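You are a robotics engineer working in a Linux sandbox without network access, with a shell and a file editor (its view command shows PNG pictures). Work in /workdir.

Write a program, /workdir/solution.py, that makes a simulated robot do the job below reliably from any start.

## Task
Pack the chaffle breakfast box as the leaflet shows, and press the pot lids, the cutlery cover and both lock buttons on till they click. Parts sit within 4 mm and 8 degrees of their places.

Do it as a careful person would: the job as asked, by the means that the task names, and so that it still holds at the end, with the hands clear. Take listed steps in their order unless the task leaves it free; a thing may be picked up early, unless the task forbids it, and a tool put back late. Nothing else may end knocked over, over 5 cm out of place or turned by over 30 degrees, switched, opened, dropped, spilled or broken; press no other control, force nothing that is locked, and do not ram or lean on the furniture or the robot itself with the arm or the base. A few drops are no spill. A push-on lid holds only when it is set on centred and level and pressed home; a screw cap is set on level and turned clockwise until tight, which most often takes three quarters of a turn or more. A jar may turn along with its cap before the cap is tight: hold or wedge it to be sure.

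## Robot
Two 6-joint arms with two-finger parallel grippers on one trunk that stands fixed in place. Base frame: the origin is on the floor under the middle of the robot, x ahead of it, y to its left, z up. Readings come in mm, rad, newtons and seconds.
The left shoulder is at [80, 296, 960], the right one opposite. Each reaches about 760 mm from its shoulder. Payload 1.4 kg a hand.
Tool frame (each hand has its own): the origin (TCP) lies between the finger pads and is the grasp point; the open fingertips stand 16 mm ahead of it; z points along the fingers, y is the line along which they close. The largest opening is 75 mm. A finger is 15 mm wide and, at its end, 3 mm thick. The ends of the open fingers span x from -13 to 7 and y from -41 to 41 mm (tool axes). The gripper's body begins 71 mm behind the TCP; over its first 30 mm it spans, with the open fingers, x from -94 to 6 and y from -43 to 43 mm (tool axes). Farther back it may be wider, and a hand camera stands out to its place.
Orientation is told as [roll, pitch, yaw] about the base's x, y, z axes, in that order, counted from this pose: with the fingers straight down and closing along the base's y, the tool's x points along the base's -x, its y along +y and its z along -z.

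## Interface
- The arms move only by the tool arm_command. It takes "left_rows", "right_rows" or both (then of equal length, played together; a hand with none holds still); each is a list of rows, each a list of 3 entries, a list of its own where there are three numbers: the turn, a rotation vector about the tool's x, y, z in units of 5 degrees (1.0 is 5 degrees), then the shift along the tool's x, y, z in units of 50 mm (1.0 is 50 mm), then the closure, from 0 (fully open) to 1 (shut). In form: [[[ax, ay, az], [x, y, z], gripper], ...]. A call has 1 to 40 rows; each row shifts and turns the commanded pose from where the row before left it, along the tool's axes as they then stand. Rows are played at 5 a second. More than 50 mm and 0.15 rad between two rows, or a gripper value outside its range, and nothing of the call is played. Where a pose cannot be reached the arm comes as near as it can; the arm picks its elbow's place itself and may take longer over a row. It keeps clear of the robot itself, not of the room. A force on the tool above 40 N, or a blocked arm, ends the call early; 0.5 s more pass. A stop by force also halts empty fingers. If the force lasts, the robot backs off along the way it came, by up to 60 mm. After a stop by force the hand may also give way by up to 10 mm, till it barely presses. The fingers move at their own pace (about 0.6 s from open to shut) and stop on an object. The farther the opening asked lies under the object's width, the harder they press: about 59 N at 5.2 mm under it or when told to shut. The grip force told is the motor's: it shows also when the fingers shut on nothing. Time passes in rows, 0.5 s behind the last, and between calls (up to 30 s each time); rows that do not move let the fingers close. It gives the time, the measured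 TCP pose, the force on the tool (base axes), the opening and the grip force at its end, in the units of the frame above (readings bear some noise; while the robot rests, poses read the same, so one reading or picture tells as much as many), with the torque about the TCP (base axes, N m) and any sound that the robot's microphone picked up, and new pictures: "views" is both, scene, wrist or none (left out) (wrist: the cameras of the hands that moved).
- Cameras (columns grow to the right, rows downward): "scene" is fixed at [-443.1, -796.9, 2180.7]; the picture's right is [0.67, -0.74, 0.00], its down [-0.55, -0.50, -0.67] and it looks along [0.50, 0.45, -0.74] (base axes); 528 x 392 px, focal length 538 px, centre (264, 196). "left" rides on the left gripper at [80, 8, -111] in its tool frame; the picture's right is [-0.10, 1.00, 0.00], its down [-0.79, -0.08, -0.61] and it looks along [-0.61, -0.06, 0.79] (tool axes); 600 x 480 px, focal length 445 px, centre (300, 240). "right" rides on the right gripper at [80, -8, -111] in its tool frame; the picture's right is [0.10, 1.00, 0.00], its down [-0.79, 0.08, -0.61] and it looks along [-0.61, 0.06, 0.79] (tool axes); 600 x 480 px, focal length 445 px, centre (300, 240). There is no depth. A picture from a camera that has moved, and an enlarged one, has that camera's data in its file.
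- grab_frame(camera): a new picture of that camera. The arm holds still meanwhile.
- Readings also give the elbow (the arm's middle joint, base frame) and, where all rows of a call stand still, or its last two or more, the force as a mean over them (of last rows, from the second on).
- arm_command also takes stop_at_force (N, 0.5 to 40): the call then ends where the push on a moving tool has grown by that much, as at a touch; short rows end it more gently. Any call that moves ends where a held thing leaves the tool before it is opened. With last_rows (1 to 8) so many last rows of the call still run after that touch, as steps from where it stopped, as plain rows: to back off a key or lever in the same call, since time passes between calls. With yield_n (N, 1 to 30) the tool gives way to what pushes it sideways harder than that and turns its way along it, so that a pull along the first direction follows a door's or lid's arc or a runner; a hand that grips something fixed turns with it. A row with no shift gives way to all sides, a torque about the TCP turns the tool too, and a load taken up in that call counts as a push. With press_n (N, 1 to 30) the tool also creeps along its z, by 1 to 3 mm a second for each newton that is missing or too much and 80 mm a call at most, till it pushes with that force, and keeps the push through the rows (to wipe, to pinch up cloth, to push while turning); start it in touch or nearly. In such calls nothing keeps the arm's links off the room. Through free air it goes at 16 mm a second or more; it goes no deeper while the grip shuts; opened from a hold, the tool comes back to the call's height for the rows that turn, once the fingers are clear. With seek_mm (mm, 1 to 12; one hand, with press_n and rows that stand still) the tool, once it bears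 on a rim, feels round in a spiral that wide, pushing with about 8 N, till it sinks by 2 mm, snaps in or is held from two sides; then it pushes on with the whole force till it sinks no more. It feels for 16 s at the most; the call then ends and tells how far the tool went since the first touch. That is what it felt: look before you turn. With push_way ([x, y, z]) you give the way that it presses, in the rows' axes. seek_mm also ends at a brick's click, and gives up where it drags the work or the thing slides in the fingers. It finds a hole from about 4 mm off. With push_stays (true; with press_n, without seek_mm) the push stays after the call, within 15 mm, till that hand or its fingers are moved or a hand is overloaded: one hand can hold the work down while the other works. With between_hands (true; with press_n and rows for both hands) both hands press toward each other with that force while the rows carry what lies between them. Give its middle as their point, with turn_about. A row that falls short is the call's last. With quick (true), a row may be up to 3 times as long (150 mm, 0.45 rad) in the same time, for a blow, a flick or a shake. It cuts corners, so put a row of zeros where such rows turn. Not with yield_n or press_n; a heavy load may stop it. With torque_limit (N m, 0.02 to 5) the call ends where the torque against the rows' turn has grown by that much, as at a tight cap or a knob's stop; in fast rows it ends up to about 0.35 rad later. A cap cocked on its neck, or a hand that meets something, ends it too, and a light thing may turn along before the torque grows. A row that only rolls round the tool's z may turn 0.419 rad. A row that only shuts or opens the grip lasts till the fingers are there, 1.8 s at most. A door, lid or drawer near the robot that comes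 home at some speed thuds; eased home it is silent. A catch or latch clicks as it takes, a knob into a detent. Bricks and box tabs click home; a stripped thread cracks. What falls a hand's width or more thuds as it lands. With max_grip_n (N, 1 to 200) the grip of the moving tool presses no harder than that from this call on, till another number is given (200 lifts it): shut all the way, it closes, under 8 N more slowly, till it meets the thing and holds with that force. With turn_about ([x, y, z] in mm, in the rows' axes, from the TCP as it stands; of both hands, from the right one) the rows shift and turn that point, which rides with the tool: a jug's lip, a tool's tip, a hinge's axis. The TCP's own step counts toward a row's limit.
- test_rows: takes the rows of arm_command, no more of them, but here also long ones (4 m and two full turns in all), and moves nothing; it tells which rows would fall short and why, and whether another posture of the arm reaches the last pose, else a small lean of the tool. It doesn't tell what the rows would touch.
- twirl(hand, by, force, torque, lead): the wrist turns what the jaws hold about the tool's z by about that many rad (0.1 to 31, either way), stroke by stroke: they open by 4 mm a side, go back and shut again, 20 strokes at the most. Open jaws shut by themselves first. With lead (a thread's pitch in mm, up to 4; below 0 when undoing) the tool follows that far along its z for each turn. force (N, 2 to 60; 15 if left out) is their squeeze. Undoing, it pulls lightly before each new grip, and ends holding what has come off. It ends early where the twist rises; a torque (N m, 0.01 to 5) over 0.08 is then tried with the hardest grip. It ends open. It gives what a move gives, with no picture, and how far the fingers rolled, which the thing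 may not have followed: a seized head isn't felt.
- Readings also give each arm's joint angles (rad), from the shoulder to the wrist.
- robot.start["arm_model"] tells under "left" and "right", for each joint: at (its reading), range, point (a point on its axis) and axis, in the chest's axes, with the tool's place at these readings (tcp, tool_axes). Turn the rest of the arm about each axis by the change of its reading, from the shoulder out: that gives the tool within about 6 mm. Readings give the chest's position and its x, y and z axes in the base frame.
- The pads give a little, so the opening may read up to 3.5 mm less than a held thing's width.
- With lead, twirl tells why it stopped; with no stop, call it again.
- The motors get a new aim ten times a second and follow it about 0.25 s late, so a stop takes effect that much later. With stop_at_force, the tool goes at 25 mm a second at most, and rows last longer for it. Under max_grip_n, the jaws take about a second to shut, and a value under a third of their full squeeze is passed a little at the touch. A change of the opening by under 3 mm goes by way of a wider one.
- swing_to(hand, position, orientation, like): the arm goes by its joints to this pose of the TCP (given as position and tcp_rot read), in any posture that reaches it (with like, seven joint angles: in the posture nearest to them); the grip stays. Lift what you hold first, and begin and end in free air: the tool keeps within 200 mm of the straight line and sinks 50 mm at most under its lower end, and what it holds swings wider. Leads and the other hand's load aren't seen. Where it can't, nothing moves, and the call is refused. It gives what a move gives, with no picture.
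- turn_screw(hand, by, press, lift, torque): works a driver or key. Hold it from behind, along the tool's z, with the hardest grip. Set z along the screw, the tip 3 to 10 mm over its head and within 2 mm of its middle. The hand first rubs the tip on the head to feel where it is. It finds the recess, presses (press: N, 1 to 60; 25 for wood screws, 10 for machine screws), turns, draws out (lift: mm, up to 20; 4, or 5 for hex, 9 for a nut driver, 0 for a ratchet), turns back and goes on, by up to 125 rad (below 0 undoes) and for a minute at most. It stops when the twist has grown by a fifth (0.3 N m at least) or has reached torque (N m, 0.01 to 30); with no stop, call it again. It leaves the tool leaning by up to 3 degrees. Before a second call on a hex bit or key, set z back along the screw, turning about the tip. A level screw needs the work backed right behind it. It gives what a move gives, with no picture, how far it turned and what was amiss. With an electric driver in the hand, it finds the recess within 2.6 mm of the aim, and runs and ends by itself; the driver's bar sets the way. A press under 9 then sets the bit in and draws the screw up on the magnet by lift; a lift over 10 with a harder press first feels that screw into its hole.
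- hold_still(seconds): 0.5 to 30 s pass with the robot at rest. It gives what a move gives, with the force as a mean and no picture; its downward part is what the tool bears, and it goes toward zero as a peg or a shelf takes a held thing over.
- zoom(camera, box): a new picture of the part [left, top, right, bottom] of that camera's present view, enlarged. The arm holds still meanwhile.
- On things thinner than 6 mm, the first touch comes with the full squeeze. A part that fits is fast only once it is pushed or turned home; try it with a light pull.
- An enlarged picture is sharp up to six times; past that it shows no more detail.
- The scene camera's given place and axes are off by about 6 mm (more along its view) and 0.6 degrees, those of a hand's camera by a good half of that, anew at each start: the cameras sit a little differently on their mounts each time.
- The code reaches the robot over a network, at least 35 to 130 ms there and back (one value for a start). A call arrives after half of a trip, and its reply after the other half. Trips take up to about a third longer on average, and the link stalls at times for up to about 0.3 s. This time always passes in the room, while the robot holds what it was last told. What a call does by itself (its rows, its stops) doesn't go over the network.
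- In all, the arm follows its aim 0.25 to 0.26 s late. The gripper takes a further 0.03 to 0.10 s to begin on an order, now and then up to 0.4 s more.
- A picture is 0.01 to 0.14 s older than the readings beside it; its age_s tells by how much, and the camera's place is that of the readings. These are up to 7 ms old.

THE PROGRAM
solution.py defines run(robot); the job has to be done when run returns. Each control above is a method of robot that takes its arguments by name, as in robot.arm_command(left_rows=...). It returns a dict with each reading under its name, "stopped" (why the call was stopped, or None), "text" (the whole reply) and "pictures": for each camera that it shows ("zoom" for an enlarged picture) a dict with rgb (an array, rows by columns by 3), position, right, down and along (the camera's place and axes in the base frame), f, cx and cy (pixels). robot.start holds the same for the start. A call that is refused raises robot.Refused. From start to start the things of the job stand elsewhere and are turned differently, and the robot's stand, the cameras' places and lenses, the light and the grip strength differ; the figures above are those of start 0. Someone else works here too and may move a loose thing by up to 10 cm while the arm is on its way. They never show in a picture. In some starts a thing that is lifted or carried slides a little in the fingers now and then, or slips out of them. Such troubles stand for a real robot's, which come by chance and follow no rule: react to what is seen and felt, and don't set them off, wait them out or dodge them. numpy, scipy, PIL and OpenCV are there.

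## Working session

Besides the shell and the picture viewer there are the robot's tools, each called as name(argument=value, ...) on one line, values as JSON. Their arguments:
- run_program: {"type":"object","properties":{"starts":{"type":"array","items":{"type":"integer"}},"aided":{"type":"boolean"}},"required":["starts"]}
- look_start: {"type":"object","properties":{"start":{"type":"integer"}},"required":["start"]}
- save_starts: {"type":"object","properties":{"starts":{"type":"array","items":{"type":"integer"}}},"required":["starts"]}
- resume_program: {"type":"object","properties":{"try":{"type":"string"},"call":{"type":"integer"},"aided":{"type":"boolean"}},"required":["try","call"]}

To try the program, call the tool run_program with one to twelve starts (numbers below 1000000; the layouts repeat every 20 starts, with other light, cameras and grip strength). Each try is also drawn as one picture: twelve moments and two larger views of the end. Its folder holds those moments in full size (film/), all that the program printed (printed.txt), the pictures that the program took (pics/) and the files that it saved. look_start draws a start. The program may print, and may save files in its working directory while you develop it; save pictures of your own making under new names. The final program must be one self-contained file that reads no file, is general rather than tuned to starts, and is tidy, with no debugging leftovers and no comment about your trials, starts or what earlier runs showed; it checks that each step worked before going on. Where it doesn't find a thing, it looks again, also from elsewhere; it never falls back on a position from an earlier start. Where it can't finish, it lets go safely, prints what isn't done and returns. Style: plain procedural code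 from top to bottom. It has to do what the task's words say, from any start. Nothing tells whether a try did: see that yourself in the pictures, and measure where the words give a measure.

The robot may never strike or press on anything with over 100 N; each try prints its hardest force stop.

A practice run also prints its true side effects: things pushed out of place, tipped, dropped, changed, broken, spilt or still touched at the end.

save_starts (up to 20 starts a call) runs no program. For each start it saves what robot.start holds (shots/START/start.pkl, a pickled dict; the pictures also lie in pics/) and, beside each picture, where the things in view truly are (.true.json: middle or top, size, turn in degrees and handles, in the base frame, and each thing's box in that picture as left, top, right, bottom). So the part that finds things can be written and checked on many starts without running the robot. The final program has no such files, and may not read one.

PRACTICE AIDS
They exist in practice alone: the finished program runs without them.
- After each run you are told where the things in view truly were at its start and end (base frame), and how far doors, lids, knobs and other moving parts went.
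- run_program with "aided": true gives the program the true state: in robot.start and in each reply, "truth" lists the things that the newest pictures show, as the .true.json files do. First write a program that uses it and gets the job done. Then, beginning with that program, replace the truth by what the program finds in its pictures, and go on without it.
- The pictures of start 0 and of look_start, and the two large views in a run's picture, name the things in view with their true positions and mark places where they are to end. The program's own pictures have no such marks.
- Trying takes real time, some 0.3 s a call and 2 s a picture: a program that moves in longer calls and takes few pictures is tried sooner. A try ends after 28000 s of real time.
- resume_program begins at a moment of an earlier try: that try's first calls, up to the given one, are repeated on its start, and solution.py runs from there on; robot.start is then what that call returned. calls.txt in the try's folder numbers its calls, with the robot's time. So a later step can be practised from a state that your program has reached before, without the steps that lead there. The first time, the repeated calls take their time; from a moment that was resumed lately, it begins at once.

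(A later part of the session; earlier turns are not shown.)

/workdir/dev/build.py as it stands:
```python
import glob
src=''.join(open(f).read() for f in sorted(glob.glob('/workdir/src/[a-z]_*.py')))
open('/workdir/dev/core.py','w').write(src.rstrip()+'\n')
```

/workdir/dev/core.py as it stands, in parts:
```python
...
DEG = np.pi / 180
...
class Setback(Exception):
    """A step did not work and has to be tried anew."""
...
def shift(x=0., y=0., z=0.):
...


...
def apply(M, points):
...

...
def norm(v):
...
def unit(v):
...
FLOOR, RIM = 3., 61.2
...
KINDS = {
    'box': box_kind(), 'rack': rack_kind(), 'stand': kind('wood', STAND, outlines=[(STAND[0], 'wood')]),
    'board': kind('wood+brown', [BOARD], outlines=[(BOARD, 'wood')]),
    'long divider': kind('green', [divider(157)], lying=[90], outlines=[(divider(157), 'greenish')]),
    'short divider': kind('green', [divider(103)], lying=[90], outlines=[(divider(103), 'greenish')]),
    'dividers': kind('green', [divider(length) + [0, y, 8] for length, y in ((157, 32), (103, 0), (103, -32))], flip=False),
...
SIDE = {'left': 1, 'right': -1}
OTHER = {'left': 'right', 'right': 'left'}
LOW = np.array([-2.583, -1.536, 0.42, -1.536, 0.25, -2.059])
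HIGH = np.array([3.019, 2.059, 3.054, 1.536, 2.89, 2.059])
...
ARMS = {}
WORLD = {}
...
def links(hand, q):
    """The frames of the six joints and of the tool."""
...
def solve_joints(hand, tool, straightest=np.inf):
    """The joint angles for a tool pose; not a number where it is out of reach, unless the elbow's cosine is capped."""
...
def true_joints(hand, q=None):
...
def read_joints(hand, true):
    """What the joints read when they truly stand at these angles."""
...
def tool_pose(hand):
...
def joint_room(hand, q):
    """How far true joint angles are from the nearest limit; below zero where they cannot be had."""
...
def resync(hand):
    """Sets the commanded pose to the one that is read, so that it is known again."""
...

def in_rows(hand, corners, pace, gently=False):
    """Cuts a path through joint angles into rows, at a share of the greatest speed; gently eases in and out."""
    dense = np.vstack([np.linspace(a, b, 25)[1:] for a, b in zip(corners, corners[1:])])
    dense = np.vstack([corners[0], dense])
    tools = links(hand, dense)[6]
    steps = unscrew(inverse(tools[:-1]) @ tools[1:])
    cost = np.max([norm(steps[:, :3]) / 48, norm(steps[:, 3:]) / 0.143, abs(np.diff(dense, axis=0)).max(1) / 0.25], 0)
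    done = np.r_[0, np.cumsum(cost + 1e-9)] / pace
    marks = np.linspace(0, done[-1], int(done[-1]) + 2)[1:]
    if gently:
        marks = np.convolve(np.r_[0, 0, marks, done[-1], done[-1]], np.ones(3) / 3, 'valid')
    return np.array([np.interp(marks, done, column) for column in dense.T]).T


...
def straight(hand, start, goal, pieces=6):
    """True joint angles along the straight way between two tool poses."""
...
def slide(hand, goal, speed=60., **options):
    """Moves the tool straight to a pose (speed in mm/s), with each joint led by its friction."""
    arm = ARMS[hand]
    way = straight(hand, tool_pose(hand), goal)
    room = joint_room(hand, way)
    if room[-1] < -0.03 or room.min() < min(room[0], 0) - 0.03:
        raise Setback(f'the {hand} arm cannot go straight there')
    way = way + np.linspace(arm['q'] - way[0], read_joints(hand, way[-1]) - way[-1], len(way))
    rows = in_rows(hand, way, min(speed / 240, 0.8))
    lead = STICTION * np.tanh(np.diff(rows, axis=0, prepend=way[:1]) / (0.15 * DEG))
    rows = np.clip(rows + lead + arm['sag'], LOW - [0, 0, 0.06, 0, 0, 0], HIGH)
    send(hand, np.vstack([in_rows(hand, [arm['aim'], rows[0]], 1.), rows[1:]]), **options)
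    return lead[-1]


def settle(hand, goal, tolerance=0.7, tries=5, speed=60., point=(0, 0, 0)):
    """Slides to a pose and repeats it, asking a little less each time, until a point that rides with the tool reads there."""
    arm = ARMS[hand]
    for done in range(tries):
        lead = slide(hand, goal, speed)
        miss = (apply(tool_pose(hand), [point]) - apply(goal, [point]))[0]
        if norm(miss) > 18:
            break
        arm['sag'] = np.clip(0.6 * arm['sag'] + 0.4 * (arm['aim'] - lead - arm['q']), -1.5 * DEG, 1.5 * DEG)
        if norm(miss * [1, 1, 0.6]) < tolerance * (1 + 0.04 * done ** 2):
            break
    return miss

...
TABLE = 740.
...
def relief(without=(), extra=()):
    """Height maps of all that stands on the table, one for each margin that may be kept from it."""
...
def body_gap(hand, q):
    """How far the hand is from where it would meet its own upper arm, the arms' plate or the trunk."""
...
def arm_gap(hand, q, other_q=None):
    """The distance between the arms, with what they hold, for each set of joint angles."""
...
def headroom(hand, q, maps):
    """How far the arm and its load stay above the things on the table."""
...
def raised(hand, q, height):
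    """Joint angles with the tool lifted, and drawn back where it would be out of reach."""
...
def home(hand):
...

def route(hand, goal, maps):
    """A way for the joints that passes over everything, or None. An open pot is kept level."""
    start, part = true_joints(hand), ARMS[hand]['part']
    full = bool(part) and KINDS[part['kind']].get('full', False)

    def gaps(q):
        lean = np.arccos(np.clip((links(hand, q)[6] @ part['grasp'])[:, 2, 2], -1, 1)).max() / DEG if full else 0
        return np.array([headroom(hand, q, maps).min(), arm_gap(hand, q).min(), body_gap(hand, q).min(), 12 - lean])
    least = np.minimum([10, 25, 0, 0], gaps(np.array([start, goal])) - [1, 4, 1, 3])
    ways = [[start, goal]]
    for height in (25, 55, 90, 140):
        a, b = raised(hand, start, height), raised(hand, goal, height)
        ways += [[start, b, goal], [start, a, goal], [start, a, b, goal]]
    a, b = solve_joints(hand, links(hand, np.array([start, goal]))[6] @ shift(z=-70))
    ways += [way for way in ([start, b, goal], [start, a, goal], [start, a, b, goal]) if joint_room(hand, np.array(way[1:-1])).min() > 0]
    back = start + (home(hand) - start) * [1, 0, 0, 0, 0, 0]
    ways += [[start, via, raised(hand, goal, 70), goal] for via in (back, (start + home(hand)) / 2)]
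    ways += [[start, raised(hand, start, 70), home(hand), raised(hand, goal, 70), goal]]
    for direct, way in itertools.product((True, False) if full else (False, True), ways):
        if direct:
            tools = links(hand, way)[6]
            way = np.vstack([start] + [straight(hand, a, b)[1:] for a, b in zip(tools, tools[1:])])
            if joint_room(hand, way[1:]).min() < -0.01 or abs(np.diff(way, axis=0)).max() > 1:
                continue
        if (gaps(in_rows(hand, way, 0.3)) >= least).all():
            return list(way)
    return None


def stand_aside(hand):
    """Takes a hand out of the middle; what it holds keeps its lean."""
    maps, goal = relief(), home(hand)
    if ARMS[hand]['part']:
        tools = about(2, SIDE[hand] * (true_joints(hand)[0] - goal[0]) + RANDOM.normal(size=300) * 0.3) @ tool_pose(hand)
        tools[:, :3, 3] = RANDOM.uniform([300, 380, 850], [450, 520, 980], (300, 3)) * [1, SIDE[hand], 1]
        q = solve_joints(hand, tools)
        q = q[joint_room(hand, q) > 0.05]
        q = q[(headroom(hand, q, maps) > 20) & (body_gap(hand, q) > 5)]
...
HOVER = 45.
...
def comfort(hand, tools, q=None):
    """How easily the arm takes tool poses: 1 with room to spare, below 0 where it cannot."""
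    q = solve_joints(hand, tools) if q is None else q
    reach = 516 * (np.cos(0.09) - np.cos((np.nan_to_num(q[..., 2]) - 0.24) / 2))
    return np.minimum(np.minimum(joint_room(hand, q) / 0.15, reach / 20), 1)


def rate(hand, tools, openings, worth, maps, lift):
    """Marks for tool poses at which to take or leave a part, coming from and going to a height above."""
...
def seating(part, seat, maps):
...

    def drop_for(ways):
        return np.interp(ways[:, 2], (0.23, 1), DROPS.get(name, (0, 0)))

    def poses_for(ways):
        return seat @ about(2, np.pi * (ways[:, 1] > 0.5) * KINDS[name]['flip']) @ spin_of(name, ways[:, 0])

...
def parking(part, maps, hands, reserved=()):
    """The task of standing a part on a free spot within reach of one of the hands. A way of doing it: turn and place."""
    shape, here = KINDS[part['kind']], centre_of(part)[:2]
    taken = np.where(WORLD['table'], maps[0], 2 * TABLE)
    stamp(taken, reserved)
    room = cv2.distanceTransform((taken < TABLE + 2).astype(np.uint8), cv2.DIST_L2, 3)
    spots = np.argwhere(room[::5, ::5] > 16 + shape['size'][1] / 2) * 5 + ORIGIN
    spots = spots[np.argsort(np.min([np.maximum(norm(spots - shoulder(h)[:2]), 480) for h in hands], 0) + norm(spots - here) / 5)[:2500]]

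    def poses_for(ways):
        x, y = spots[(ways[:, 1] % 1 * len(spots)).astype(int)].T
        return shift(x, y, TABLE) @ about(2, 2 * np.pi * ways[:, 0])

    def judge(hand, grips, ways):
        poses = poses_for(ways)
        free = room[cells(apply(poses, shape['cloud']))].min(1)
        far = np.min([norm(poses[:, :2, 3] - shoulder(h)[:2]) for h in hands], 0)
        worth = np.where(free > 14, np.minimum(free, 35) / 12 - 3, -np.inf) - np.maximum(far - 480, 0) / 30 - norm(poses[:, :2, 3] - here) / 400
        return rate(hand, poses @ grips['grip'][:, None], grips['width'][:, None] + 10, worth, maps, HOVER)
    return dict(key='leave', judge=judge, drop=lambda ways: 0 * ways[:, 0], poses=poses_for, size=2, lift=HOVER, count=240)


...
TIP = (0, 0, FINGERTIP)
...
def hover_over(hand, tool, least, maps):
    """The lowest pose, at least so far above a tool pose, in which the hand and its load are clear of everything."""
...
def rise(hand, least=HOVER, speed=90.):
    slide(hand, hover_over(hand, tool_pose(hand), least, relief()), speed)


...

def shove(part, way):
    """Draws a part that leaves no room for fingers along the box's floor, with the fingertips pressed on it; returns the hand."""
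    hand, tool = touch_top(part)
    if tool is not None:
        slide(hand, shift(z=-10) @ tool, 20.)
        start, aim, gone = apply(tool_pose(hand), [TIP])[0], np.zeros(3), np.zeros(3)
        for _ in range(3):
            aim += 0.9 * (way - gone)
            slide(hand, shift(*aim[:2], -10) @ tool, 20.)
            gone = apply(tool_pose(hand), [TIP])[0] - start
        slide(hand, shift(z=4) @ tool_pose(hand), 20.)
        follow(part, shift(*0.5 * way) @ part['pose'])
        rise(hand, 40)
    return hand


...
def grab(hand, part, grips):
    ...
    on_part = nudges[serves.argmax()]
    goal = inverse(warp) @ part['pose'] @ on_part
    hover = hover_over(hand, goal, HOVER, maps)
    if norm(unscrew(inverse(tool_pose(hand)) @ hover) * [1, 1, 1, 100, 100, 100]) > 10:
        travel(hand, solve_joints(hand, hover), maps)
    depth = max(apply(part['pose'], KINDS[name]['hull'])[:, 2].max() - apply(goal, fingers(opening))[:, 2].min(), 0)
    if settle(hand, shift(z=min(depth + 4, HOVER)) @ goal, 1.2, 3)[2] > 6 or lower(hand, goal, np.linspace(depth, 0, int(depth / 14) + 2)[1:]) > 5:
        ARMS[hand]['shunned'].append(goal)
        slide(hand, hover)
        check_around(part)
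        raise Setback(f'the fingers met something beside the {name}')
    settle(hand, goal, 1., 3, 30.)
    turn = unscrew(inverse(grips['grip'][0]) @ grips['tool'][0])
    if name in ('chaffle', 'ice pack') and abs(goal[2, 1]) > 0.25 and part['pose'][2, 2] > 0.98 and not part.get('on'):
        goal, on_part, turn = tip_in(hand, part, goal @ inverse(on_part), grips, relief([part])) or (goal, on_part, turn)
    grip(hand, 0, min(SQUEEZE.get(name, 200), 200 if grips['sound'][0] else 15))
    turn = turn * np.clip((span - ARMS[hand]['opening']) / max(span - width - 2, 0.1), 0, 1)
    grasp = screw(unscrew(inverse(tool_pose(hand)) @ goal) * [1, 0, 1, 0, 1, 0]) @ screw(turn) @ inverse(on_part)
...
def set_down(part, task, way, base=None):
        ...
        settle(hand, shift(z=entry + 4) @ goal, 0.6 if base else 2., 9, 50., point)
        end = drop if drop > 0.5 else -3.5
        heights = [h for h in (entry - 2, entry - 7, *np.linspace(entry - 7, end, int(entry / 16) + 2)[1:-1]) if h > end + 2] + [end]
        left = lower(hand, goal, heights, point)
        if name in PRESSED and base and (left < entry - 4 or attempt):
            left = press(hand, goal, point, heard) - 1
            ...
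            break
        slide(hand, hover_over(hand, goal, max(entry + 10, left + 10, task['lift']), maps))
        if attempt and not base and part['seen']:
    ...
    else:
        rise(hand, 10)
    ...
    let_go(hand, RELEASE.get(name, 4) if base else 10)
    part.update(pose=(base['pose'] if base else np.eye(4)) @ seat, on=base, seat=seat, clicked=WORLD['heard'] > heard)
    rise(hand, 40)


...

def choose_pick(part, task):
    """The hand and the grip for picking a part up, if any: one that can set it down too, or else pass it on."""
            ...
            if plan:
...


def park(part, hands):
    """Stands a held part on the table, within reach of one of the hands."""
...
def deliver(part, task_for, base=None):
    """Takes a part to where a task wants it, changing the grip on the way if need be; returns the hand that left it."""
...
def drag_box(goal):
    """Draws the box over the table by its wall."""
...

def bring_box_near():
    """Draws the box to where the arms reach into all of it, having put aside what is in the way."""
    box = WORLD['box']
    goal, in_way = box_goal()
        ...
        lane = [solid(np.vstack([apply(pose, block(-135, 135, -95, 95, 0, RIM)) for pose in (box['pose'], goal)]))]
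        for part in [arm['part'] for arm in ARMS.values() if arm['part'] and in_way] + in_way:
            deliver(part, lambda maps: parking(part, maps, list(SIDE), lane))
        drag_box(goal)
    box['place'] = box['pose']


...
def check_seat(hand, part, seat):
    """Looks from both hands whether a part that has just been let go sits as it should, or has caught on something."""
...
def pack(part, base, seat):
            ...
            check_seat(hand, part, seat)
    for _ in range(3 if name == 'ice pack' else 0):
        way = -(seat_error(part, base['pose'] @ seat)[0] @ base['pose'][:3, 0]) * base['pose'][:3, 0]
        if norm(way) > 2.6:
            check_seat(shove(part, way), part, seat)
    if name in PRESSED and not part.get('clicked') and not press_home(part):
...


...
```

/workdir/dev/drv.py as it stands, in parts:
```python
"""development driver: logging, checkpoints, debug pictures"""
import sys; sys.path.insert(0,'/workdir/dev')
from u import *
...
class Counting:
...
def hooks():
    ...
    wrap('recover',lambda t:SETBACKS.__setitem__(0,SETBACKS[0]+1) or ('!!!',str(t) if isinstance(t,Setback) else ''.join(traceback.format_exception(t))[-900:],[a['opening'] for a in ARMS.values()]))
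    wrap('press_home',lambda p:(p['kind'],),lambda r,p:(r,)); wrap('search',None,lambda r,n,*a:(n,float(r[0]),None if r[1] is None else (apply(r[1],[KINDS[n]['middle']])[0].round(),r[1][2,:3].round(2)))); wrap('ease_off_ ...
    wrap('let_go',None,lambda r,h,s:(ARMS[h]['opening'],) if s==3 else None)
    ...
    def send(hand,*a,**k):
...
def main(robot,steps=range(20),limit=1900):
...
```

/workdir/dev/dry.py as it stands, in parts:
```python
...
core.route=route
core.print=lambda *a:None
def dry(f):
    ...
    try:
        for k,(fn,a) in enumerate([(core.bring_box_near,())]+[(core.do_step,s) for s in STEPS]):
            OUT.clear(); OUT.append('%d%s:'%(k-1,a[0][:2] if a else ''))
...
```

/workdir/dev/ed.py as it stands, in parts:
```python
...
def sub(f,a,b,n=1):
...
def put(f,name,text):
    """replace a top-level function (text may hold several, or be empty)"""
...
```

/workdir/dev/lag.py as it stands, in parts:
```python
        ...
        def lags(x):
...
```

```bash
cd /workdir; cp -r src /tmp/src_033; cat > /tmp/p.py <<'E'
import sys; sys.path.insert(0,'/workdir/dev')
from ed import *
sub('c_arm','LOW = np.array([-2.583, -1.536, 0.42, -1.536, 0.25, -2.059])','LOW = np.array([-2.583, -1.536, 0.49, -1.536, 0.25, -2.059])')
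sub('c_arm','LOW - [0, 0, 0.06, 0, 0, 0]','LOW - [0, 0, 0.03, 0, 0, 0]')
sub('h_grips','np.cos(0.09)','np.cos(0.115)')
sub('c_arm','''def in_rows(''','''def in_step(hand):
    """Waits for an arm in free air that lags. If it stays behind, its command is not what it was thought to be and is set anew."""
    arm = ARMS[hand]
    if abs(arm['aim'] - arm['q']).max() > 2.4 * DEG:
        send(hand, rest=4)
    if abs(arm['aim'] - arm['q']).max() <= 2.4 * DEG:
        return True
    resync(hand)
    arm['sag'] = np.zeros(6)
    return False


def in_rows(''')
sub('c_arm','''def settle(''','''def glide(hand, goal, speed=90.):
    """Slides to a pose in free air. Where the tool ends well off it, the arm's sag is taken anew and it is asked again."""
    arm = ARMS[hand]
    for _ in range(3):
        lead = slide(hand, goal, speed)
        if norm((tool_pose(hand) - goal)[:3, 3]) < 8:
            break
        if in_step(hand):
            arm['sag'] = np.clip(arm['aim'] - lead - arm['q'], -1.5 * DEG, 1.5 * DEG)


def settle(''')
sub('j_handling',"slide(hand, hover_over(hand, tool_pose(hand), least, relief()), speed)","glide(hand, hover_over(hand, tool_pose(hand), least, relief()), speed)")
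sub('j_handling',"        slide(hand, hover)\n","        glide(hand, hover, 60.)\n")
sub('j_handling',"slide(hand, hover_over(hand, goal, max(entry + 10, left + 10, task['lift']), maps))","glide(hand, hover_over(hand, goal, max(entry + 10, left + 10, task['lift']), maps), 60.)")
sub('j_handling',"""clicked=WORLD['heard'] > heard)
    rise(hand, 40)""","""clicked=WORLD['heard'] > heard)
    rise(hand, max(40, TABLE + RIM + 8 - apply(tool_pose(hand), [TIP])[0, 2]) if base else 40)""")
put('d_space','route','''
def route(hand, goal, maps):
    """A way for the joints that passes over everything, or None. An open pot is kept level.

    Where an end of it is close to something, the way may be as close, but it dips into the margins only near that end.
    """
    start, part = true_joints(hand), ARMS[hand]['part']
    full, ends = bool(part) and KINDS[part['kind']].get('full', False), np.array([start, goal])

    def gaps(q):
        lean = np.arccos(np.clip((links(hand, q)[6] @ part['grasp'])[:, 2, 2], -1, 1)) / DEG if full else np.zeros(len(q))
        return np.c_[headroom(hand, q, maps), arm_gap(hand, q), body_gap(hand, q), 12 - lean]

    def free(q):
        away = norm(links(hand, q)[6][:, None, :3, 3] - links(hand, ends)[6][:, :3, 3])
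        found = gaps(q)
        return (found >= least.min(0)).all() and (found[:, 0] >= np.minimum((least[:, 0] + 0.25 * away).min(1), 0)).all()
    least = np.minimum([10, 25, 0, 0], gaps(ends) - [1, 4, 1, 3])
    ways = [[start, goal]]
    for height in (25, 55, 90, 140):
        a, b = raised(hand, start, height), raised(hand, goal, height)
        ways += [[start, b, goal], [start, a, goal], [start, a, b, goal]]
    a, b = solve_joints(hand, links(hand, ends)[6] @ shift(z=-70))
    ways += [way for way in ([start, b, goal], [start, a, goal], [start, a, b, goal]) if joint_room(hand, np.array(way[1:-1])).min() > 0]
    back = start + (home(hand) - start) * [1, 0, 0, 0, 0, 0]
    ways += [[start, via, raised(hand, goal, 70), goal] for via in (back, (start + home(hand)) / 2)]
    ways += [[start, raised(hand, start, 70), home(hand), raised(hand, goal, 70), goal]]
    for direct, way in itertools.product((True, False) if full else (False, True), ways):
        if direct:
            tools = links(hand, way)[6]
            way = np.vstack([start] + [straight(hand, a, b)[1:] for a, b in zip(tools, tools[1:])])
            if joint_room(hand, way[1:]).min() < -0.01 or abs(np.diff(way, axis=0)).max() > 1:
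                continue
        if free(in_rows(hand, way, 0.3)):
            return list(way)
    return None
''')
put('d_space','travel','''
def travel(hand, goal, maps=None, rest=0, again=True):
    """Brings an arm to true joint angles through free air; the other arm makes way if need be.

    An arm that is or was nearly stretched takes longer to come to rest.
    """
    maps, other, loaded = maps or relief(), OTHER[hand], bool(ARMS[hand]['part'])
    may_yield = norm(true_joints(other) - home(other)) > 0.1 and norm(goal - home(hand)) > 0 and not ARMS[other]['part']
    way = None if may_yield and arm_gap(hand, goal) < 30 else route(hand, goal, maps)
    if way is None and may_yield:
        travel(other, home(other), maps)
        way = route(hand, goal, maps)
    if way is None:
        raise Setback(f'no free way for the {hand} arm')
    stretched = min(q[2] for q in way) < 0.95
    way = np.clip([ARMS[hand]['aim']] + [read_joints(hand, q) + ARMS[hand]['sag'] for q in way[1:]], LOW - [0, 0, 0.03, 0, 0, 0], HIGH)
    send(hand, in_rows(hand, way, 0.7 if loaded or stretched else 1., loaded or stretched), rest * (7 if stretched else 1))
    if again and not in_step(hand):
        travel(hand, goal, maps, rest, False)
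''')
# parking with a small drop
sub('h_grips','''"""The task of standing a part on a free spot within reach of one of the hands. A way of doing it: turn and place."""''',
 '''"""The task of standing a part on a free spot within reach of one of the hands. A way of doing it: turn, place, height to let go from."""''')
sub('h_grips','''    def poses_for(ways):
        x, y = spots''','''    def drop_for(ways):
        return np.interp(ways[:, 2], (0.8, 1), (0, 6))

    def poses_for(ways):
        x, y = spots''')
sub('h_grips','''        return rate(hand, poses @ grips['grip'][:, None], grips['width'][:, None] + 10, worth, maps, HOVER)
    return dict(key='leave', judge=judge, drop=lambda ways: 0 * ways[:, 0], poses=poses_for, size=2, lift=HOVER, count=240)''',
'''        tools = shift(z=drop_for(ways)) @ poses @ grips['grip'][:, None]
        return rate(hand, tools, grips['width'][:, None] + 10, worth - 1.5 * drop_for(ways), maps, HOVER)
    return dict(key='leave', judge=judge, drop=drop_for, poses=poses_for, size=3, lift=HOVER, count=280)''')
# strays
sub('k_job','''def bring_box_near():
    """Draws the box to where the arms reach into all of it, having put aside what is in the way."""''','''def bring_box_near(wanted):
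    """Draws the box to where the arms reach into all of it, having put aside what is in the way. A wanted part may stay in its hand."""''')
sub('k_job','''        for part in [arm['part'] for arm in ARMS.values() if arm['part'] and in_way] + in_way:
            deliver(part, lambda maps: parking(part, maps, list(SIDE), lane))
        drag_box(goal)''','''        for part in [part for part in held() if in_way or part['kind'] != wanted] + in_way:
            deliver(part, lambda maps: parking(part, maps, list(SIDE), lane))
        for part in held():
            stand_aside(part['hand'])
        drag_box(goal)''')
sub('k_job','''        bring_box_near()

''','''        bring_box_near(name)
    for stray in [part for part in held() if part['kind'] != name]:
        park(stray, list(SIDE))

''')
sub('k_job','''def choose_pick(''','''def held():
    return [arm['part'] for arm in ARMS.values() if arm['part']]


def choose_pick(''')
sub('j_handling','''def shove(part, way):
    """Draws a part that leaves no room for fingers along the box's floor, with the fingertips pressed on it; returns the hand."""''',
'''def shove(part, way, slack):
    """Draws a part that leaves no room for fingers along the box's floor, with the fingertips pressed on it; returns the hand.

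    The hand goes farther by so many mm of slack, which the arm takes up before the part moves.
    """''')
sub('j_handling',"aim += 0.9 * (way - gone)","aim += 0.9 * (way + slack * unit(way) - gone)")
sub('k_job','''    for _ in range(3 if name == 'ice pack' else 0):''','''    for slack in (2, 4, 6, 9) if name == 'ice pack' else ():''')
sub('k_job','''        if norm(way) > 2.6:
            check_seat(shove(part, way), part, seat)''','''        if norm(way) > 2.8:
            check_seat(shove(part, way, slack), part, seat)''')
E
python3 /tmp/p.py; sed -i "s/wrap('shove',lambda p,w:(w.round(1),))/wrap('shove',lambda p,w,s:(w.round(1),s)); wrap('resync',lambda h:(h,((ARMS[h]['aim']-ARMS[h]['q'])\/DEG).round(1),sys._getframe(2).f_code.co_name))/" dev/drv.py; sed -i "s/(core.bring_box_near,())/(core.bring_box_near,('  ',))/" dev/dry.py; python3 dev/build.py; cd dev; (timeout 550 python3 dry.py 7,5,4,18,12 > /tmp/d1.txt 2>&1 &) ; timeout 550 python3 dry.py 19,17,8,6,14 > /tmp/d2.txt 2>&1; sleep 5; cat /tmp/d1.txt /tmp/d2.txt
```

```text
start7 t665 cpu68 -1  : gLl6 parkl6 gRl1 parkl1 gRl1 parkl1 gRl16 drag140/0 | 4sa: gLl51 HO seatl11d3 | 5ic: gLl64~18 seatl63d23
start5 t705 cpu81 -1  : gRl0 parkl0 gLl1 parkl1 gRl1 parkl1 gLl0 parkl0 gRl1 drag166/0 | 0lo: gLl45~22 drag40/-2 gLl43 seatl43 | 3sa: gLl7 HO seatl15 | 7ch: gLl6w1 HO seatl9
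start4 t672 cpu72 -1  : gRl5 parkl5 gLl2 parkl2 gLl8 drag117/0 | 0lo: gLl7 drag41/19 gLl40 seatl40 | 5ic: gLl62~33 <tip l58 r-31->-31 at[40.  0. 41.]->[15.  0. 46.] move[ 4. 32.  5.] back32->50> HO seatl29d20 | 9ch: gLl59~21 seatl58d6 | 11ch: gRl5 <noroute right look_from head[181.  23.] gap[62. 34.] body[186.  46.]> seatl5
start18 t720 cpu84 -1  : gRl1 parkl1 gRl6 parkl6 gLl1 parkl1 gRl0 parkl0 gRl1 drag125/0 | 0lo: gLl21 drag38/16 gLl26 seatl26 | 5ic: gLl43 HO seatl27d22 | 9ch: gLl59~29 <tip l56 r19->19 at[13.  0. 38.]->[ 7.  0. 35.] move[ -2. -14.  -4.] back38->43> parkl54 gLl0 seatl0
start12 t290 cpu32 -1  : gLl1 parkl1 gLl1 parkl1 gLl9 parkl9 gLl1 drag107/0 | 0lo: gLl24~10 drag40/-13 gLl42 seatl42 | ~^^^^^^^^^^^^^^^^^^^^^^^^^^^^^^^^^^^^^^^^^^^
  File "/workdir/dev/core.py", line 2079, in search
    pose, _, support, count, _ = fit_part(box, best_views(views, centre_of(box)), resting(box, 3, 2, 0.2))
                                               ~~~~~~~~~~^^^^^^^^^^^^^^^^^^^^^^^
  File "/workdir/dev/core.py", line 1317, in best_views
    shown = [v for v in views if sees(v, around).mean() > 0.6]
                                 ~~~~^^^^^^^^^^^
  File "/workdir/dev/core.py", line 1272, in sees
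    X = apply(inverse(view['pose']), points)
                      ~~~~^^^^^^^^
KeyError: 'pose'

start19 t459 cpu48 -1  : gLl4 parkl4 gRl0 parkl0 gRl6 parkl6 gRl3 drag150/0 | 0lo: gLl63~19 drag45/-4 gLl67 HO seatl23 | 2sh: gLl50 HO seatl40 | 5ic: gLl57 HO seatl49d23 | ~^^^^^^^^^^^^^^^^^^^^^^^^^^^^^^^^^^^^^^^^^^^
  File "/workdir/dev/core.py", line 2079, in search
    pose, _, support, count, _ = fit_part(box, best_views(views, centre_of(box)), resting(box, 3, 2, 0.2))
                                               ~~~~~~~~~~^^^^^^^^^^^^^^^^^^^^^^^
  File "/workdir/dev/core.py", line 1317, in best_views
    shown = [v for v in views if sees(v, around).mean() > 0.6]
                                 ~~~~^^^^^^^^^^^
  File "/workdir/dev/core.py", line 1272, in sees
    X = apply(inverse(view['pose']), points)
                      ~~~~^^^^^^^^
KeyError: 'pose'

start17 t678 cpu79 -1  : gRl1 parkl1 gRl1 parkl1 gRl2 drag132/0 | 0lo: gLl0 drag30/9 gLl41 seatl41 | 4sa: gLl7 HO seatl19 | 9ch: gLl61~40 <tip l57 r-37->-37 at[-14.   0.  32.]->[-7.  0. 24.] move[  1.  12. -10.] back36->47> parkl47 gRl9 seatl9d3
start8 t720 cpu87 -1  : gRl1 parkl1 gRl2 parkl2 gRl2 parkl2 gRl2 parkl2 gLl11 drag129/0 | 0lo: gLl14 drag32/17 gLl39 seatl39 | 5ic: gLl64~48 <tip l61 r-37->-35 at[-4.  0. 38.]->[-4.  0. 34.] move[-4. 14. -3.] back61->66> HO seatl36d24 | 9ch: gLl60~34 <tip l55 r-30->-31 at[-10.   0.  35.]->[-4.  0. 25.] move[ -2.  12. -10.] back38->48> parkl48 gLl0 seatl0
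start6 t469 cpu53 -1  : gRl0 parkl0 gLl0 parkl0 gRl1 parkl1 gRl1 parkl1 gLl22 drag145/0 | 0lo: gLl44~13 drag37/9 gLl46 seatl46 | 3sa: gLl11 HO seatl16 | 4sa: gLl38 HO seatl11d3 | 5ic: gLl35 HO seatl48d25 | ~^^^^^^^^^^^^^^^^^^^^^^^^^^^^^^^^^^^^^^^^^^^
  File "/workdir/dev/core.py", line 2079, in search
    pose, _, support, count, _ = fit_part(box, best_views(views, centre_of(box)), resting(box, 3, 2, 0.2))
                                               ~~~~~~~~~~^^^^^^^^^^^^^^^^^^^^^^^
  File "/workdir/dev/core.py", line 1317, in best_views
    shown = [v for v in views if sees(v, around).mean() > 0.6]
                                 ~~~~^^^^^^^^^^^
  File "/workdir/dev/core.py", line 1272, in sees
    X = apply(inverse(view['pose']), points)
                      ~~~~^^^^^^^^
KeyError: 'pose'

start14 t731 cpu83 -1  : gLl5 parkl5 gRl5 parkl5 gRl0 parkl0 gRl1 parkl1 gLl2 parkl5 gRl24 drag160/0 | 0lo: gLl46~21 drag40/-1 gLl59 seatl59 | 7ch: gLl3w1 HO seatl15
```

```bash
cd /workdir; sed -i "s/^core.print=lambda \*a:None/core.print=lambda *a:None; core.look_for=lambda p:OUT.append('LOOK'); wrap('draw_near',lambda p:OUT.append('draw'))/" dev/dry.py; cd dev; (timeout 550 python3 dry.py 12,19 > /tmp/d1.txt 2>&1 &) ; timeout 550 python3 dry.py 6,2 > /tmp/d2.txt 2>&1; sleep 15; cat /tmp/d1.txt /tmp/d2.txt
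```

```text
start12 t770 cpu71 -1  : gLl1 parkl1 gLl1 parkl1 gLl2 parkl2 gLl7 drag107/0 | 0lo: gLl32~9 drag40/-16 LOOK gLl38 seatl38 | 5ic: draw LOOK gLl62~42 <tip l59 r33->33 at[ 4.  0. 41.]->[ 4.  0. 41.] move[-11. -13.   0.] back60->61> parkl52 gLl10 seatl10d25
start19 t751 cpu77 -1  : gLl5 parkl5 gRl0 parkl0 gRl6 parkl6 gRl3 drag150/0 | 0lo: gLl68~17 drag45/-3 LOOK gLl67 HO seatl29 | 2sh: gLl52 HO seatl40 | 9ch: draw LOOK gLl59~38 <tip l57 r28->29 at[12.  0. 34.]->[ 4.  0. 32.] move[  1. -15.  -3.] back36->45> parkl52 gLl6 seatl6
start6 t745 cpu89 -1  : gRl1 parkl1 gRl13 parkl13 gRl6 parkl6 gLl20 parkl20 gRl20 drag145/0 | 0lo: gLl47~23 drag39/-1 LOOK gLl47 seatl47 | 4sa: gLl42 HO seatl17d4 | 9ch: draw LOOK gLl46~47 <tip l48 r44->47 at[ 4.  0. 36.]->[ 3.  0. 23.] move[-10.   6. -15.] back33->46> parkl9 gLl1 seatl1
start2 t711 cpu78 -1  : gRl1 parkl1 gLl10 parkl10 gRl3 parkl3 gRl0 parkl0 gRl0 drag160/0 | 0lo: gLl65~16 drag40/1 LOOK gLl63 seatl63 | 3sa: gLl27 HO seatl11d5 | 9ch: gLl59~32 <tip l57 r-17->-17 at[ 8.  0. 38.]->[ 5.  0. 34.] move[ 1.  8. -3.] back39->45> parkl56 gLl5 seatl5
```

```bash
cd /workdir; cat > solution.py <<'E'
import sys; sys.path.insert(0,'/workdir/dev'); import drv
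from core import *
import core
def run(robot):
    orig=core.roll_to_wall; n=[0]
    def roll(hand,part,tool):
        n[0]+=1; B=WORLD['box']['pose']
        if n[0]==1 and drv.START in('62','54'): return orig(hand,part,shift(*(B[:3,0]*(5.5 if drv.START=='62' else -5.5)))@tool)
        return orig(hand,part,tool)
    core.roll_to_wall=roll
    drv.main(robot)
E
```

```text
(no output)
```

run_program(starts=[67,85,58,64,112,54,99,62])

```text
start 67: the program ran to its end; ended at 0 s after 0 calls; force stops 0; side effects: none; picture: runs/034_start67/film.png
truly, at the start (base frame, mm): breakfast box middle [564.0, -3.0, 778.0], turned -88.0 degrees; long divider middle [631.0, 238.0, 775.0], turned -65.0 degrees; short divider middle [602.0, 225.0, 775.0], turned -65.0 degrees; short divider middle [573.0, 211.0, 775.0], turned -65.0 degrees; ice pack middle [716.0, 284.0, 766.0], turned 117.0 degrees; chaffle half middle [333.0, 170.0, 763.0], turned -95.0 degrees; chaffle half middle [346.0, 308.0, 763.0], turned -109.0 degrees; chaffle half middle [466.0, 391.0, 772.0], turned 110.0 degrees; chaffle half middle [529.0, 431.0, 763.0], turned -82.0 degrees; sausage link middle [397.0, 465.0, 759.0], turned -3.0 degrees; sausage link middle [692.0, 484.0, 750.0], turned -10.0 degrees; syrup pot middle [407.0, 12.0, 759.0], turned -124.0 degrees; cream cheese pot middle [462.0, -184.0, 759.0], turned -87.0 degrees; breakfast box lid middle [598.0, -300.0, 748.0], turned -90.0 degrees; travel fork middle [389.0, -342.0, 744.0], turned -90.0 degrees; travel spoon middle [326.0, -350.0, 744.0], turned -93.0 degrees
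truly, at the end (base frame, mm): breakfast box middle [564.0, -3.0, 778.0], turned -88.0 degrees; long divider middle [631.0, 238.0, 775.0], turned -65.0 degrees; short divider middle [602.0, 225.0, 775.0], turned -65.0 degrees; short divider middle [573.0, 211.0, 775.0], turned -65.0 degrees; ice pack middle [716.0, 284.0, 766.0], turned 117.0 degrees; chaffle half middle [333.0, 170.0, 763.0], turned -95.0 degrees; chaffle half middle [346.0, 308.0, 763.0], turned -109.0 degrees; chaffle half middle [466.0, 391.0, 772.0], turned 110.0 degrees; chaffle half middle [529.0, 431.0, 763.0], turned -82.0 degrees; sausage link middle [397.0, 465.0, 759.0], turned -3.0 degrees; sausage link middle [692.0, 484.0, 750.0], turned -10.0 degrees; syrup pot middle [407.0, 12.0, 759.0], turned -124.0 degrees; cream cheese pot middle [462.0, -184.0, 759.0], turned -87.0 degrees; breakfast box lid middle [598.0, -300.0, 748.0], turned -90.0 degrees; travel fork middle [389.0, -342.0, 744.0], turned -90.0 degrees; travel spoon middle [326.0, -350.0, 744.0], turned -93.0 degrees
FAILED -1

start 85: the program ran to its end; ended at 0 s after 0 calls; force stops 0; side effects: none; picture: runs/034_start85/film.png
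truly, at the start (base frame, mm): breakfast box middle [584.0, -93.0, 778.0], turned -84.0 degrees; long divider middle [708.0, 158.0, 775.0], turned -91.0 degrees; short divider middle [676.0, 158.0, 775.0], turned -91.0 degrees; short divider middle [644.0, 159.0, 775.0], turned -91.0 degrees; ice pack middle [606.0, 343.0, 766.0], turned 87.0 degrees; chaffle half middle [317.0, 174.0, 763.0], turned -92.0 degrees; chaffle half middle [579.0, 121.0, 763.0], turned 120.0 degrees; chaffle half middle [422.0, 209.0, 749.0], turned -29.0 degrees; chaffle half middle [534.0, 355.0, 763.0], turned 128.0 degrees; sausage link middle [690.0, 373.0, 750.0], turned -33.0 degrees; sausage link middle [340.0, 320.0, 750.0], turned 34.0 degrees; syrup pot middle [400.0, -28.0, 759.0], turned 178.0 degrees; cream cheese pot middle [401.0, -87.0, 759.0], turned 97.0 degrees; breakfast box lid middle [595.0, -403.0, 748.0], turned -89.0 degrees; travel fork middle [394.0, -466.0, 744.0], turned -83.0 degrees; travel spoon middle [333.0, -470.0, 744.0], turned 103.0 degrees
truly, at the end (base frame, mm): breakfast box middle [584.0, -93.0, 778.0], turned -84.0 degrees; long divider middle [708.0, 158.0, 775.0], turned -91.0 degrees; short divider middle [676.0, 158.0, 775.0], turned -91.0 degrees; short divider middle [644.0, 159.0, 775.0], turned -91.0 degrees; ice pack middle [606.0, 343.0, 766.0], turned 87.0 degrees; chaffle half middle [317.0, 174.0, 763.0], turned -92.0 degrees; chaffle half middle [579.0, 121.0, 763.0], turned 120.0 degrees; chaffle half middle [422.0, 209.0, 749.0], turned -29.0 degrees; chaffle half middle [534.0, 355.0, 763.0], turned 128.0 degrees; sausage link middle [690.0, 373.0, 750.0], turned -33.0 degrees; sausage link middle [340.0, 320.0, 750.0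], turned 34.0 degrees; syrup pot middle [400.0, -28.0, 759.0], turned 178.0 degrees; cream cheese pot middle [401.0, -87.0, 759.0], turned 97.0 degrees; breakfast box lid middle [595.0, -403.0, 748.0], turned -89.0 degrees; travel fork middle [394.0, -466.0, 744.0], turned -83.0 degrees; travel spoon middle [333.0, -470.0, 744.0], turned 103.0 degrees
FAILED -1

start 58: the program ran to its end; ended at 0 s after 0 calls; force stops 0; side effects: none; picture: runs/034_start58/film.png
truly, at the start (base frame, mm): breakfast box middle [541.0, -83.0, 778.0], turned -91.0 degrees; long divider middle [620.0, 165.0, 775.0], turned -86.0 degrees; short divider middle [589.0, 163.0, 775.0], turned -86.0 degrees; short divider middle [557.0, 161.0, 775.0], turned -86.0 degrees; chaffle half middle [459.0, 128.0, 769.0], turned -134.0 degrees; chaffle half middle [632.0, 283.0, 763.0], turned 6.0 degrees; chaffle half middle [752.0, 120.0, 763.0], turned 172.0 degrees; chaffle half middle [298.0, 282.0, 763.0], turned 104.0 degrees; sausage link middle [526.0, 353.0, 750.0], turned -117.0 degrees; sausage link middle [387.0, 379.0, 757.0], turned -39.0 degrees; syrup pot middle [353.0, -294.0, 759.0], turned -101.0 degrees; cream cheese pot middle [329.0, -149.0, 759.0], turned 103.0 degrees; breakfast box lid middle [548.0, -400.0, 748.0], turned -90.0 degrees; travel fork middle [345.0, -483.0, 744.0], turned -88.0 degrees; travel spoon middle [295.0, -501.0, 744.0], turned -91.0 degrees; pot lid middle [395.0, -99.0, 745.0], turned -91.0 degrees
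truly, at the end (base frame, mm): breakfast box middle [541.0, -83.0, 778.0], turned -91.0 degrees; long divider middle [620.0, 165.0, 775.0], turned -86.0 degrees; short divider middle [589.0, 163.0, 775.0], turned -86.0 degrees; short divider middle [557.0, 161.0, 775.0], turned -86.0 degrees; chaffle half middle [459.0, 128.0, 769.0], turned -134.0 degrees; chaffle half middle [632.0, 283.0, 763.0], turned 6.0 degrees; chaffle half middle [752.0, 120.0, 763.0], turned 172.0 degrees; chaffle half middle [298.0, 282.0, 763.0], turned 104.0 degrees; sausage link middle [526.0, 353.0, 750.0], turned -117.0 degrees; sausage link middle [387.0, 379.0, 757.0], turned -39.0 degrees; syrup pot middle [353.0, -294.0, 759.0], turned -101.0 degrees; cream cheese pot middle [329.0, -149.0, 759.0], turned 103.0 degrees; breakfast box lid middle [548.0, -400.0, 748.0], turned -90.0 degrees; travel fork middle [345.0, -483.0, 744.0], turned -88.0 degrees; travel spoon middle [295.0, -501.0, 744.0], turned -91.0 degrees; pot lid middle [395.0, -99.0, 745.0], turned -91.0 degrees
FAILED -1

start 64: the program ran to its end; ended at 0 s after 0 calls; force stops 0; side effects: none; picture: runs/034_start64/film.png
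truly, at the start (base frame, mm): breakfast box middle [558.0, 10.0, 778.0], turned -90.0 degrees; long divider middle [660.0, 260.0, 775.0], turned -90.0 degrees; short divider middle [628.0, 260.0, 775.0], turned -90.0 degrees; short divider middle [596.0, 260.0, 775.0], turned -90.0 degrees; ice pack middle [808.0, 367.0, 766.0], turned -125.0 degrees; chaffle half middle [395.0, 144.0, 768.0], turned 68.0 degrees; chaffle half middle [524.0, 374.0, 763.0], turned 72.0 degrees; chaffle half middle [751.0, 248.0, 763.0], turned -61.0 degrees; chaffle half middle [492.0, 500.0, 763.0], turned 20.0 degrees; sausage link middle [341.0, 378.0, 750.0], turned 39.0 degrees; sausage link middle [628.0, 472.0, 750.0], turned 172.0 degrees; syrup pot middle [343.0, 257.0, 759.0], turned -134.0 degrees; cream cheese pot middle [325.0, -85.0, 759.0], turned -162.0 degrees; breakfast box lid middle [598.0, -300.0, 748.0], turned -90.0 degrees; travel fork middle [399.0, -410.0, 744.0], turned -170.0 degrees; travel spoon middle [348.0, -263.0, 744.0], turned -80.0 degrees
truly, at the end (base frame, mm): breakfast box middle [558.0, 10.0, 778.0], turned -90.0 degrees; long divider middle [660.0, 260.0, 775.0], turned -90.0 degrees; short divider middle [628.0, 260.0, 775.0], turned -90.0 degrees; short divider middle [596.0, 260.0, 775.0], turned -90.0 degrees; ice pack middle [808.0, 367.0, 766.0], turned -125.0 degrees; chaffle half middle [395.0, 144.0, 768.0], turned 68.0 degrees; chaffle half middle [524.0, 374.0, 763.0], turned 72.0 degrees; chaffle half middle [751.0, 248.0, 763.0], turned -61.0 degrees; chaffle half middle [492.0, 500.0, 763.0], turned 20.0 degrees; sausage link middle [341.0, 378.0, 750.0], turned 39.0 degrees; sausage link middle [628.0, 472.0, 750.0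], turned 172.0 degrees; syrup pot middle [343.0, 257.0, 759.0], turned -134.0 degrees; cream cheese pot middle [325.0, -85.0, 759.0], turned -162.0 degrees; breakfast box lid middle [598.0, -300.0, 748.0], turned -90.0 degrees; travel fork middle [399.0, -410.0, 744.0], turned -170.0 degrees; travel spoon middle [348.0, -263.0, 744.0], turned -80.0 degrees
FAILED -1

start 112: the program ran to its end; ended at 0 s after 0 calls; force stops 0; side effects: none; picture: runs/034_start112/film.png
truly, at the start (base frame, mm): breakfast box middle [557.0, 116.0, 778.0], turned -87.0 degrees; long divider middle [662.0, 366.0, 775.0], turned -92.0 degrees; short divider middle [630.0, 367.0, 775.0], turned -92.0 degrees; short divider middle [598.0, 368.0, 775.0], turned -92.0 degrees; ice pack middle [801.0, 348.0, 766.0], turned -72.0 degrees; chaffle half middle [356.0, 458.0, 763.0], turned -109.0 degrees; chaffle half middle [327.0, 348.0, 763.0], turned 100.0 degrees; chaffle half middle [427.0, 187.0, 763.0], turned 82.0 degrees; chaffle half middle [549.0, 589.0, 763.0], turned 60.0 degrees; sausage link middle [430.0, 463.0, 759.0], turned -78.0 degrees; sausage link middle [522.0, 473.0, 750.0], turned -141.0 degrees; syrup pot middle [361.0, 220.0, 759.0], turned 162.0 degrees; cream cheese pot middle [399.0, 49.0, 759.0], turned -102.0 degrees; breakfast box lid middle [597.0, -177.0, 748.0], turned -91.0 degrees; travel fork middle [391.0, -279.0, 744.0], turned -90.0 degrees; travel spoon middle [348.0, -251.0, 744.0], turned -85.0 degrees
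truly, at the end (base frame, mm): breakfast box middle [557.0, 116.0, 778.0], turned -87.0 degrees; long divider middle [662.0, 366.0, 775.0], turned -92.0 degrees; short divider middle [630.0, 367.0, 775.0], turned -92.0 degrees; short divider middle [598.0, 368.0, 775.0], turned -92.0 degrees; ice pack middle [801.0, 348.0, 766.0], turned -72.0 degrees; chaffle half middle [356.0, 458.0, 763.0], turned -109.0 degrees; chaffle half middle [327.0, 348.0, 763.0], turned 100.0 degrees; chaffle half middle [427.0, 187.0, 763.0], turned 82.0 degrees; chaffle half middle [549.0, 589.0, 763.0], turned 60.0 degrees; sausage link middle [430.0, 463.0, 759.0], turned -78.0 degrees; sausage link middle [522.0, 473.0, 750.0], turned -141.0 degrees; syrup pot middle [361.0, 220.0, 759.0], turned 162.0 degrees; cream cheese pot middle [399.0, 49.0, 759.0], turned -102.0 degrees; breakfast box lid middle [597.0, -177.0, 748.0], turned -91.0 degrees; travel fork middle [391.0, -279.0, 744.0], turned -90.0 degrees; travel spoon middle [348.0, -251.0, 744.0], turned -85.0 degrees
FAILED -1

start 54: the program ran to its end; ended at 0 s after 0 calls; force stops 0; side effects: none; picture: runs/034_start54/film.png
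truly, at the start (base frame, mm): breakfast box middle [586.0, -23.0, 778.0], turned -91.0 degrees; long divider middle [713.0, 189.0, 775.0], turned -105.0 degrees; short divider middle [682.0, 197.0, 775.0], turned -105.0 degrees; short divider middle [651.0, 205.0, 775.0], turned -105.0 degrees; ice pack middle [537.0, 412.0, 766.0], turned -108.0 degrees; chaffle half middle [333.0, 405.0, 763.0], turned -97.0 degrees; chaffle half middle [744.0, 307.0, 763.0], turned 12.0 degrees; chaffle half middle [419.0, 255.0, 754.0], turned -151.0 degrees; chaffle half middle [433.0, 113.0, 768.0], turned 100.0 degrees; sausage link middle [397.0, 435.0, 754.0], turned 119.0 degrees; sausage link middle [337.0, 177.0, 750.0], turned 124.0 degrees; syrup pot middle [441.0, -3.0, 759.0], turned -172.0 degrees; cream cheese pot middle [378.0, 65.0, 759.0], turned 177.0 degrees; breakfast box lid middle [599.0, -342.0, 748.0], turned -87.0 degrees; travel fork middle [403.0, -400.0, 744.0], turned -90.0 degrees; travel spoon middle [348.0, -441.0, 744.0], turned -99.0 degrees
truly, at the end (base frame, mm): breakfast box middle [586.0, -23.0, 778.0], turned -91.0 degrees; long divider middle [713.0, 189.0, 775.0], turned -105.0 degrees; short divider middle [682.0, 197.0, 775.0], turned -105.0 degrees; short divider middle [651.0, 205.0, 775.0], turned -105.0 degrees; ice pack middle [537.0, 412.0, 766.0], turned -108.0 degrees; chaffle half middle [333.0, 405.0, 763.0], turned -97.0 degrees; chaffle half middle [744.0, 307.0, 763.0], turned 12.0 degrees; chaffle half middle [419.0, 255.0, 754.0], turned -151.0 degrees; chaffle half middle [433.0, 113.0, 768.0], turned 100.0 degrees; sausage link middle [397.0, 435.0, 754.0], turned 119.0 degrees; sausage link middle [337.0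, 177.0, 750.0], turned 124.0 degrees; syrup pot middle [441.0, -3.0, 759.0], turned -172.0 degrees; cream cheese pot middle [378.0, 65.0, 759.0], turned 177.0 degrees; breakfast box lid middle [599.0, -342.0, 748.0], turned -87.0 degrees; travel fork middle [403.0, -400.0, 744.0], turned -90.0 degrees; travel spoon middle [348.0, -441.0, 744.0], turned -99.0 degrees
FAILED -1

start 99: the program ran to its end; ended at 0 s after 0 calls; force stops 0; side effects: none; picture: runs/034_start99/film.png
truly, at the start (base frame, mm): breakfast box middle [552.0, -79.0, 778.0], turned -96.0 degrees; long divider middle [755.0, 113.0, 775.0], turned -77.0 degrees; short divider middle [724.0, 106.0, 775.0], turned -77.0 degrees; short divider middle [693.0, 99.0, 775.0], turned -77.0 degrees; ice pack middle [704.0, 275.0, 766.0], turned -130.0 degrees; chaffle half middle [438.0, 410.0, 763.0], turned -7.0 degrees; chaffle half middle [356.0, 198.0, 769.0], turned 42.0 degrees; chaffle half middle [552.0, 195.0, 763.0], turned 108.0 degrees; chaffle half middle [789.0, 364.0, 763.0], turned 115.0 degrees; sausage link middle [364.0, 335.0, 756.0], turned -44.0 degrees; sausage link middle [440.0, 234.0, 759.0], turned 86.0 degrees; syrup pot middle [375.0, -122.0, 759.0], turned 110.0 degrees; cream cheese pot middle [378.0, -15.0, 759.0], turned 81.0 degrees; breakfast box lid middle [590.0, -386.0, 748.0], turned -89.0 degrees; travel fork middle [393.0, -435.0, 744.0], turned -90.0 degrees; travel spoon middle [348.0, -453.0, 744.0], turned -95.0 degrees
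truly, at the end (base frame, mm): breakfast box middle [552.0, -79.0, 778.0], turned -96.0 degrees; long divider middle [755.0, 113.0, 775.0], turned -77.0 degrees; short divider middle [724.0, 106.0, 775.0], turned -77.0 degrees; short divider middle [693.0, 99.0, 775.0], turned -77.0 degrees; ice pack middle [704.0, 275.0, 766.0], turned -130.0 degrees; chaffle half middle [438.0, 410.0, 763.0], turned -7.0 degrees; chaffle half middle [356.0, 198.0, 769.0], turned 42.0 degrees; chaffle half middle [552.0, 195.0, 763.0], turned 108.0 degrees; chaffle half middle [789.0, 364.0, 763.0], turned 115.0 degrees; sausage link middle [364.0, 335.0, 756.0], turned -44.0 degrees; sausage link middle [440.0, 234.0, 759.0], turned 86.0 degrees; syrup pot middle [375.0, -122.0, 759.0], turned 110.0 degrees; cream cheese pot middle [378.0, -15.0, 759.0], turned 81.0 degrees; breakfast box lid middle [590.0, -386.0, 748.0], turned -89.0 degrees; travel fork middle [393.0, -435.0, 744.0], turned -90.0 degrees; travel spoon middle [348.0, -453.0, 744.0], turned -95.0 degrees
FAILED -1

start 62: the program ran to its end; ended at 0 s after 0 calls; force stops 0; side effects: none; picture: runs/034_start62/film.png
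truly, at the start (base frame, mm): breakfast box middle [563.0, -110.0, 778.0], turned -90.0 degrees; long divider middle [745.0, 158.0, 775.0], turned -79.0 degrees; short divider middle [713.0, 152.0, 775.0], turned -79.0 degrees; short divider middle [682.0, 146.0, 775.0], turned -79.0 degrees; ice pack middle [675.0, 291.0, 766.0], turned 119.0 degrees; chaffle half middle [401.0, 253.0, 769.0], turned -141.0 degrees; chaffle half middle [328.0, 308.0, 763.0], turned 79.0 degrees; chaffle half middle [332.0, 146.0, 763.0], turned 100.0 degrees; chaffle half middle [753.0, 307.0, 763.0], turned 61.0 degrees; sausage link middle [485.0, 367.0, 759.0], turned 43.0 degrees; sausage link middle [506.0, 239.0, 750.0], turned 178.0 degrees; syrup pot middle [431.0, 16.0, 759.0], turned -121.0 degrees; cream cheese pot middle [387.0, -48.0, 759.0], turned -85.0 degrees; breakfast box lid middle [598.0, -400.0, 748.0], turned -90.0 degrees; travel fork middle [370.0, -448.0, 744.0], turned -118.0 degrees; travel spoon middle [383.0, -189.0, 744.0], turned 9.0 degrees
truly, at the end (base frame, mm): breakfast box middle [563.0, -110.0, 778.0], turned -90.0 degrees; long divider middle [745.0, 158.0, 775.0], turned -79.0 degrees; short divider middle [713.0, 152.0, 775.0], turned -79.0 degrees; short divider middle [682.0, 146.0, 775.0], turned -79.0 degrees; ice pack middle [675.0, 291.0, 766.0], turned 119.0 degrees; chaffle half middle [401.0, 253.0, 769.0], turned -141.0 degrees; chaffle half middle [328.0, 308.0, 763.0], turned 79.0 degrees; chaffle half middle [332.0, 146.0, 763.0], turned 100.0 degrees; chaffle half middle [753.0, 307.0, 763.0], turned 61.0 degrees; sausage link middle [485.0, 367.0, 759.0], turned 43.0 degrees; sausage link middle [506.0, 239.0,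 750.0], turned 178.0 degrees; syrup pot middle [431.0, 16.0, 759.0], turned -121.0 degrees; cream cheese pot middle [387.0, -48.0, 759.0], turned -85.0 degrees; breakfast box lid middle [598.0, -400.0, 748.0], turned -90.0 degrees; travel fork middle [370.0, -448.0, 744.0], turned -118.0 degrees; travel spoon middle [383.0, -189.0, 744.0], turned 9.0 degrees
FAILED -1
```

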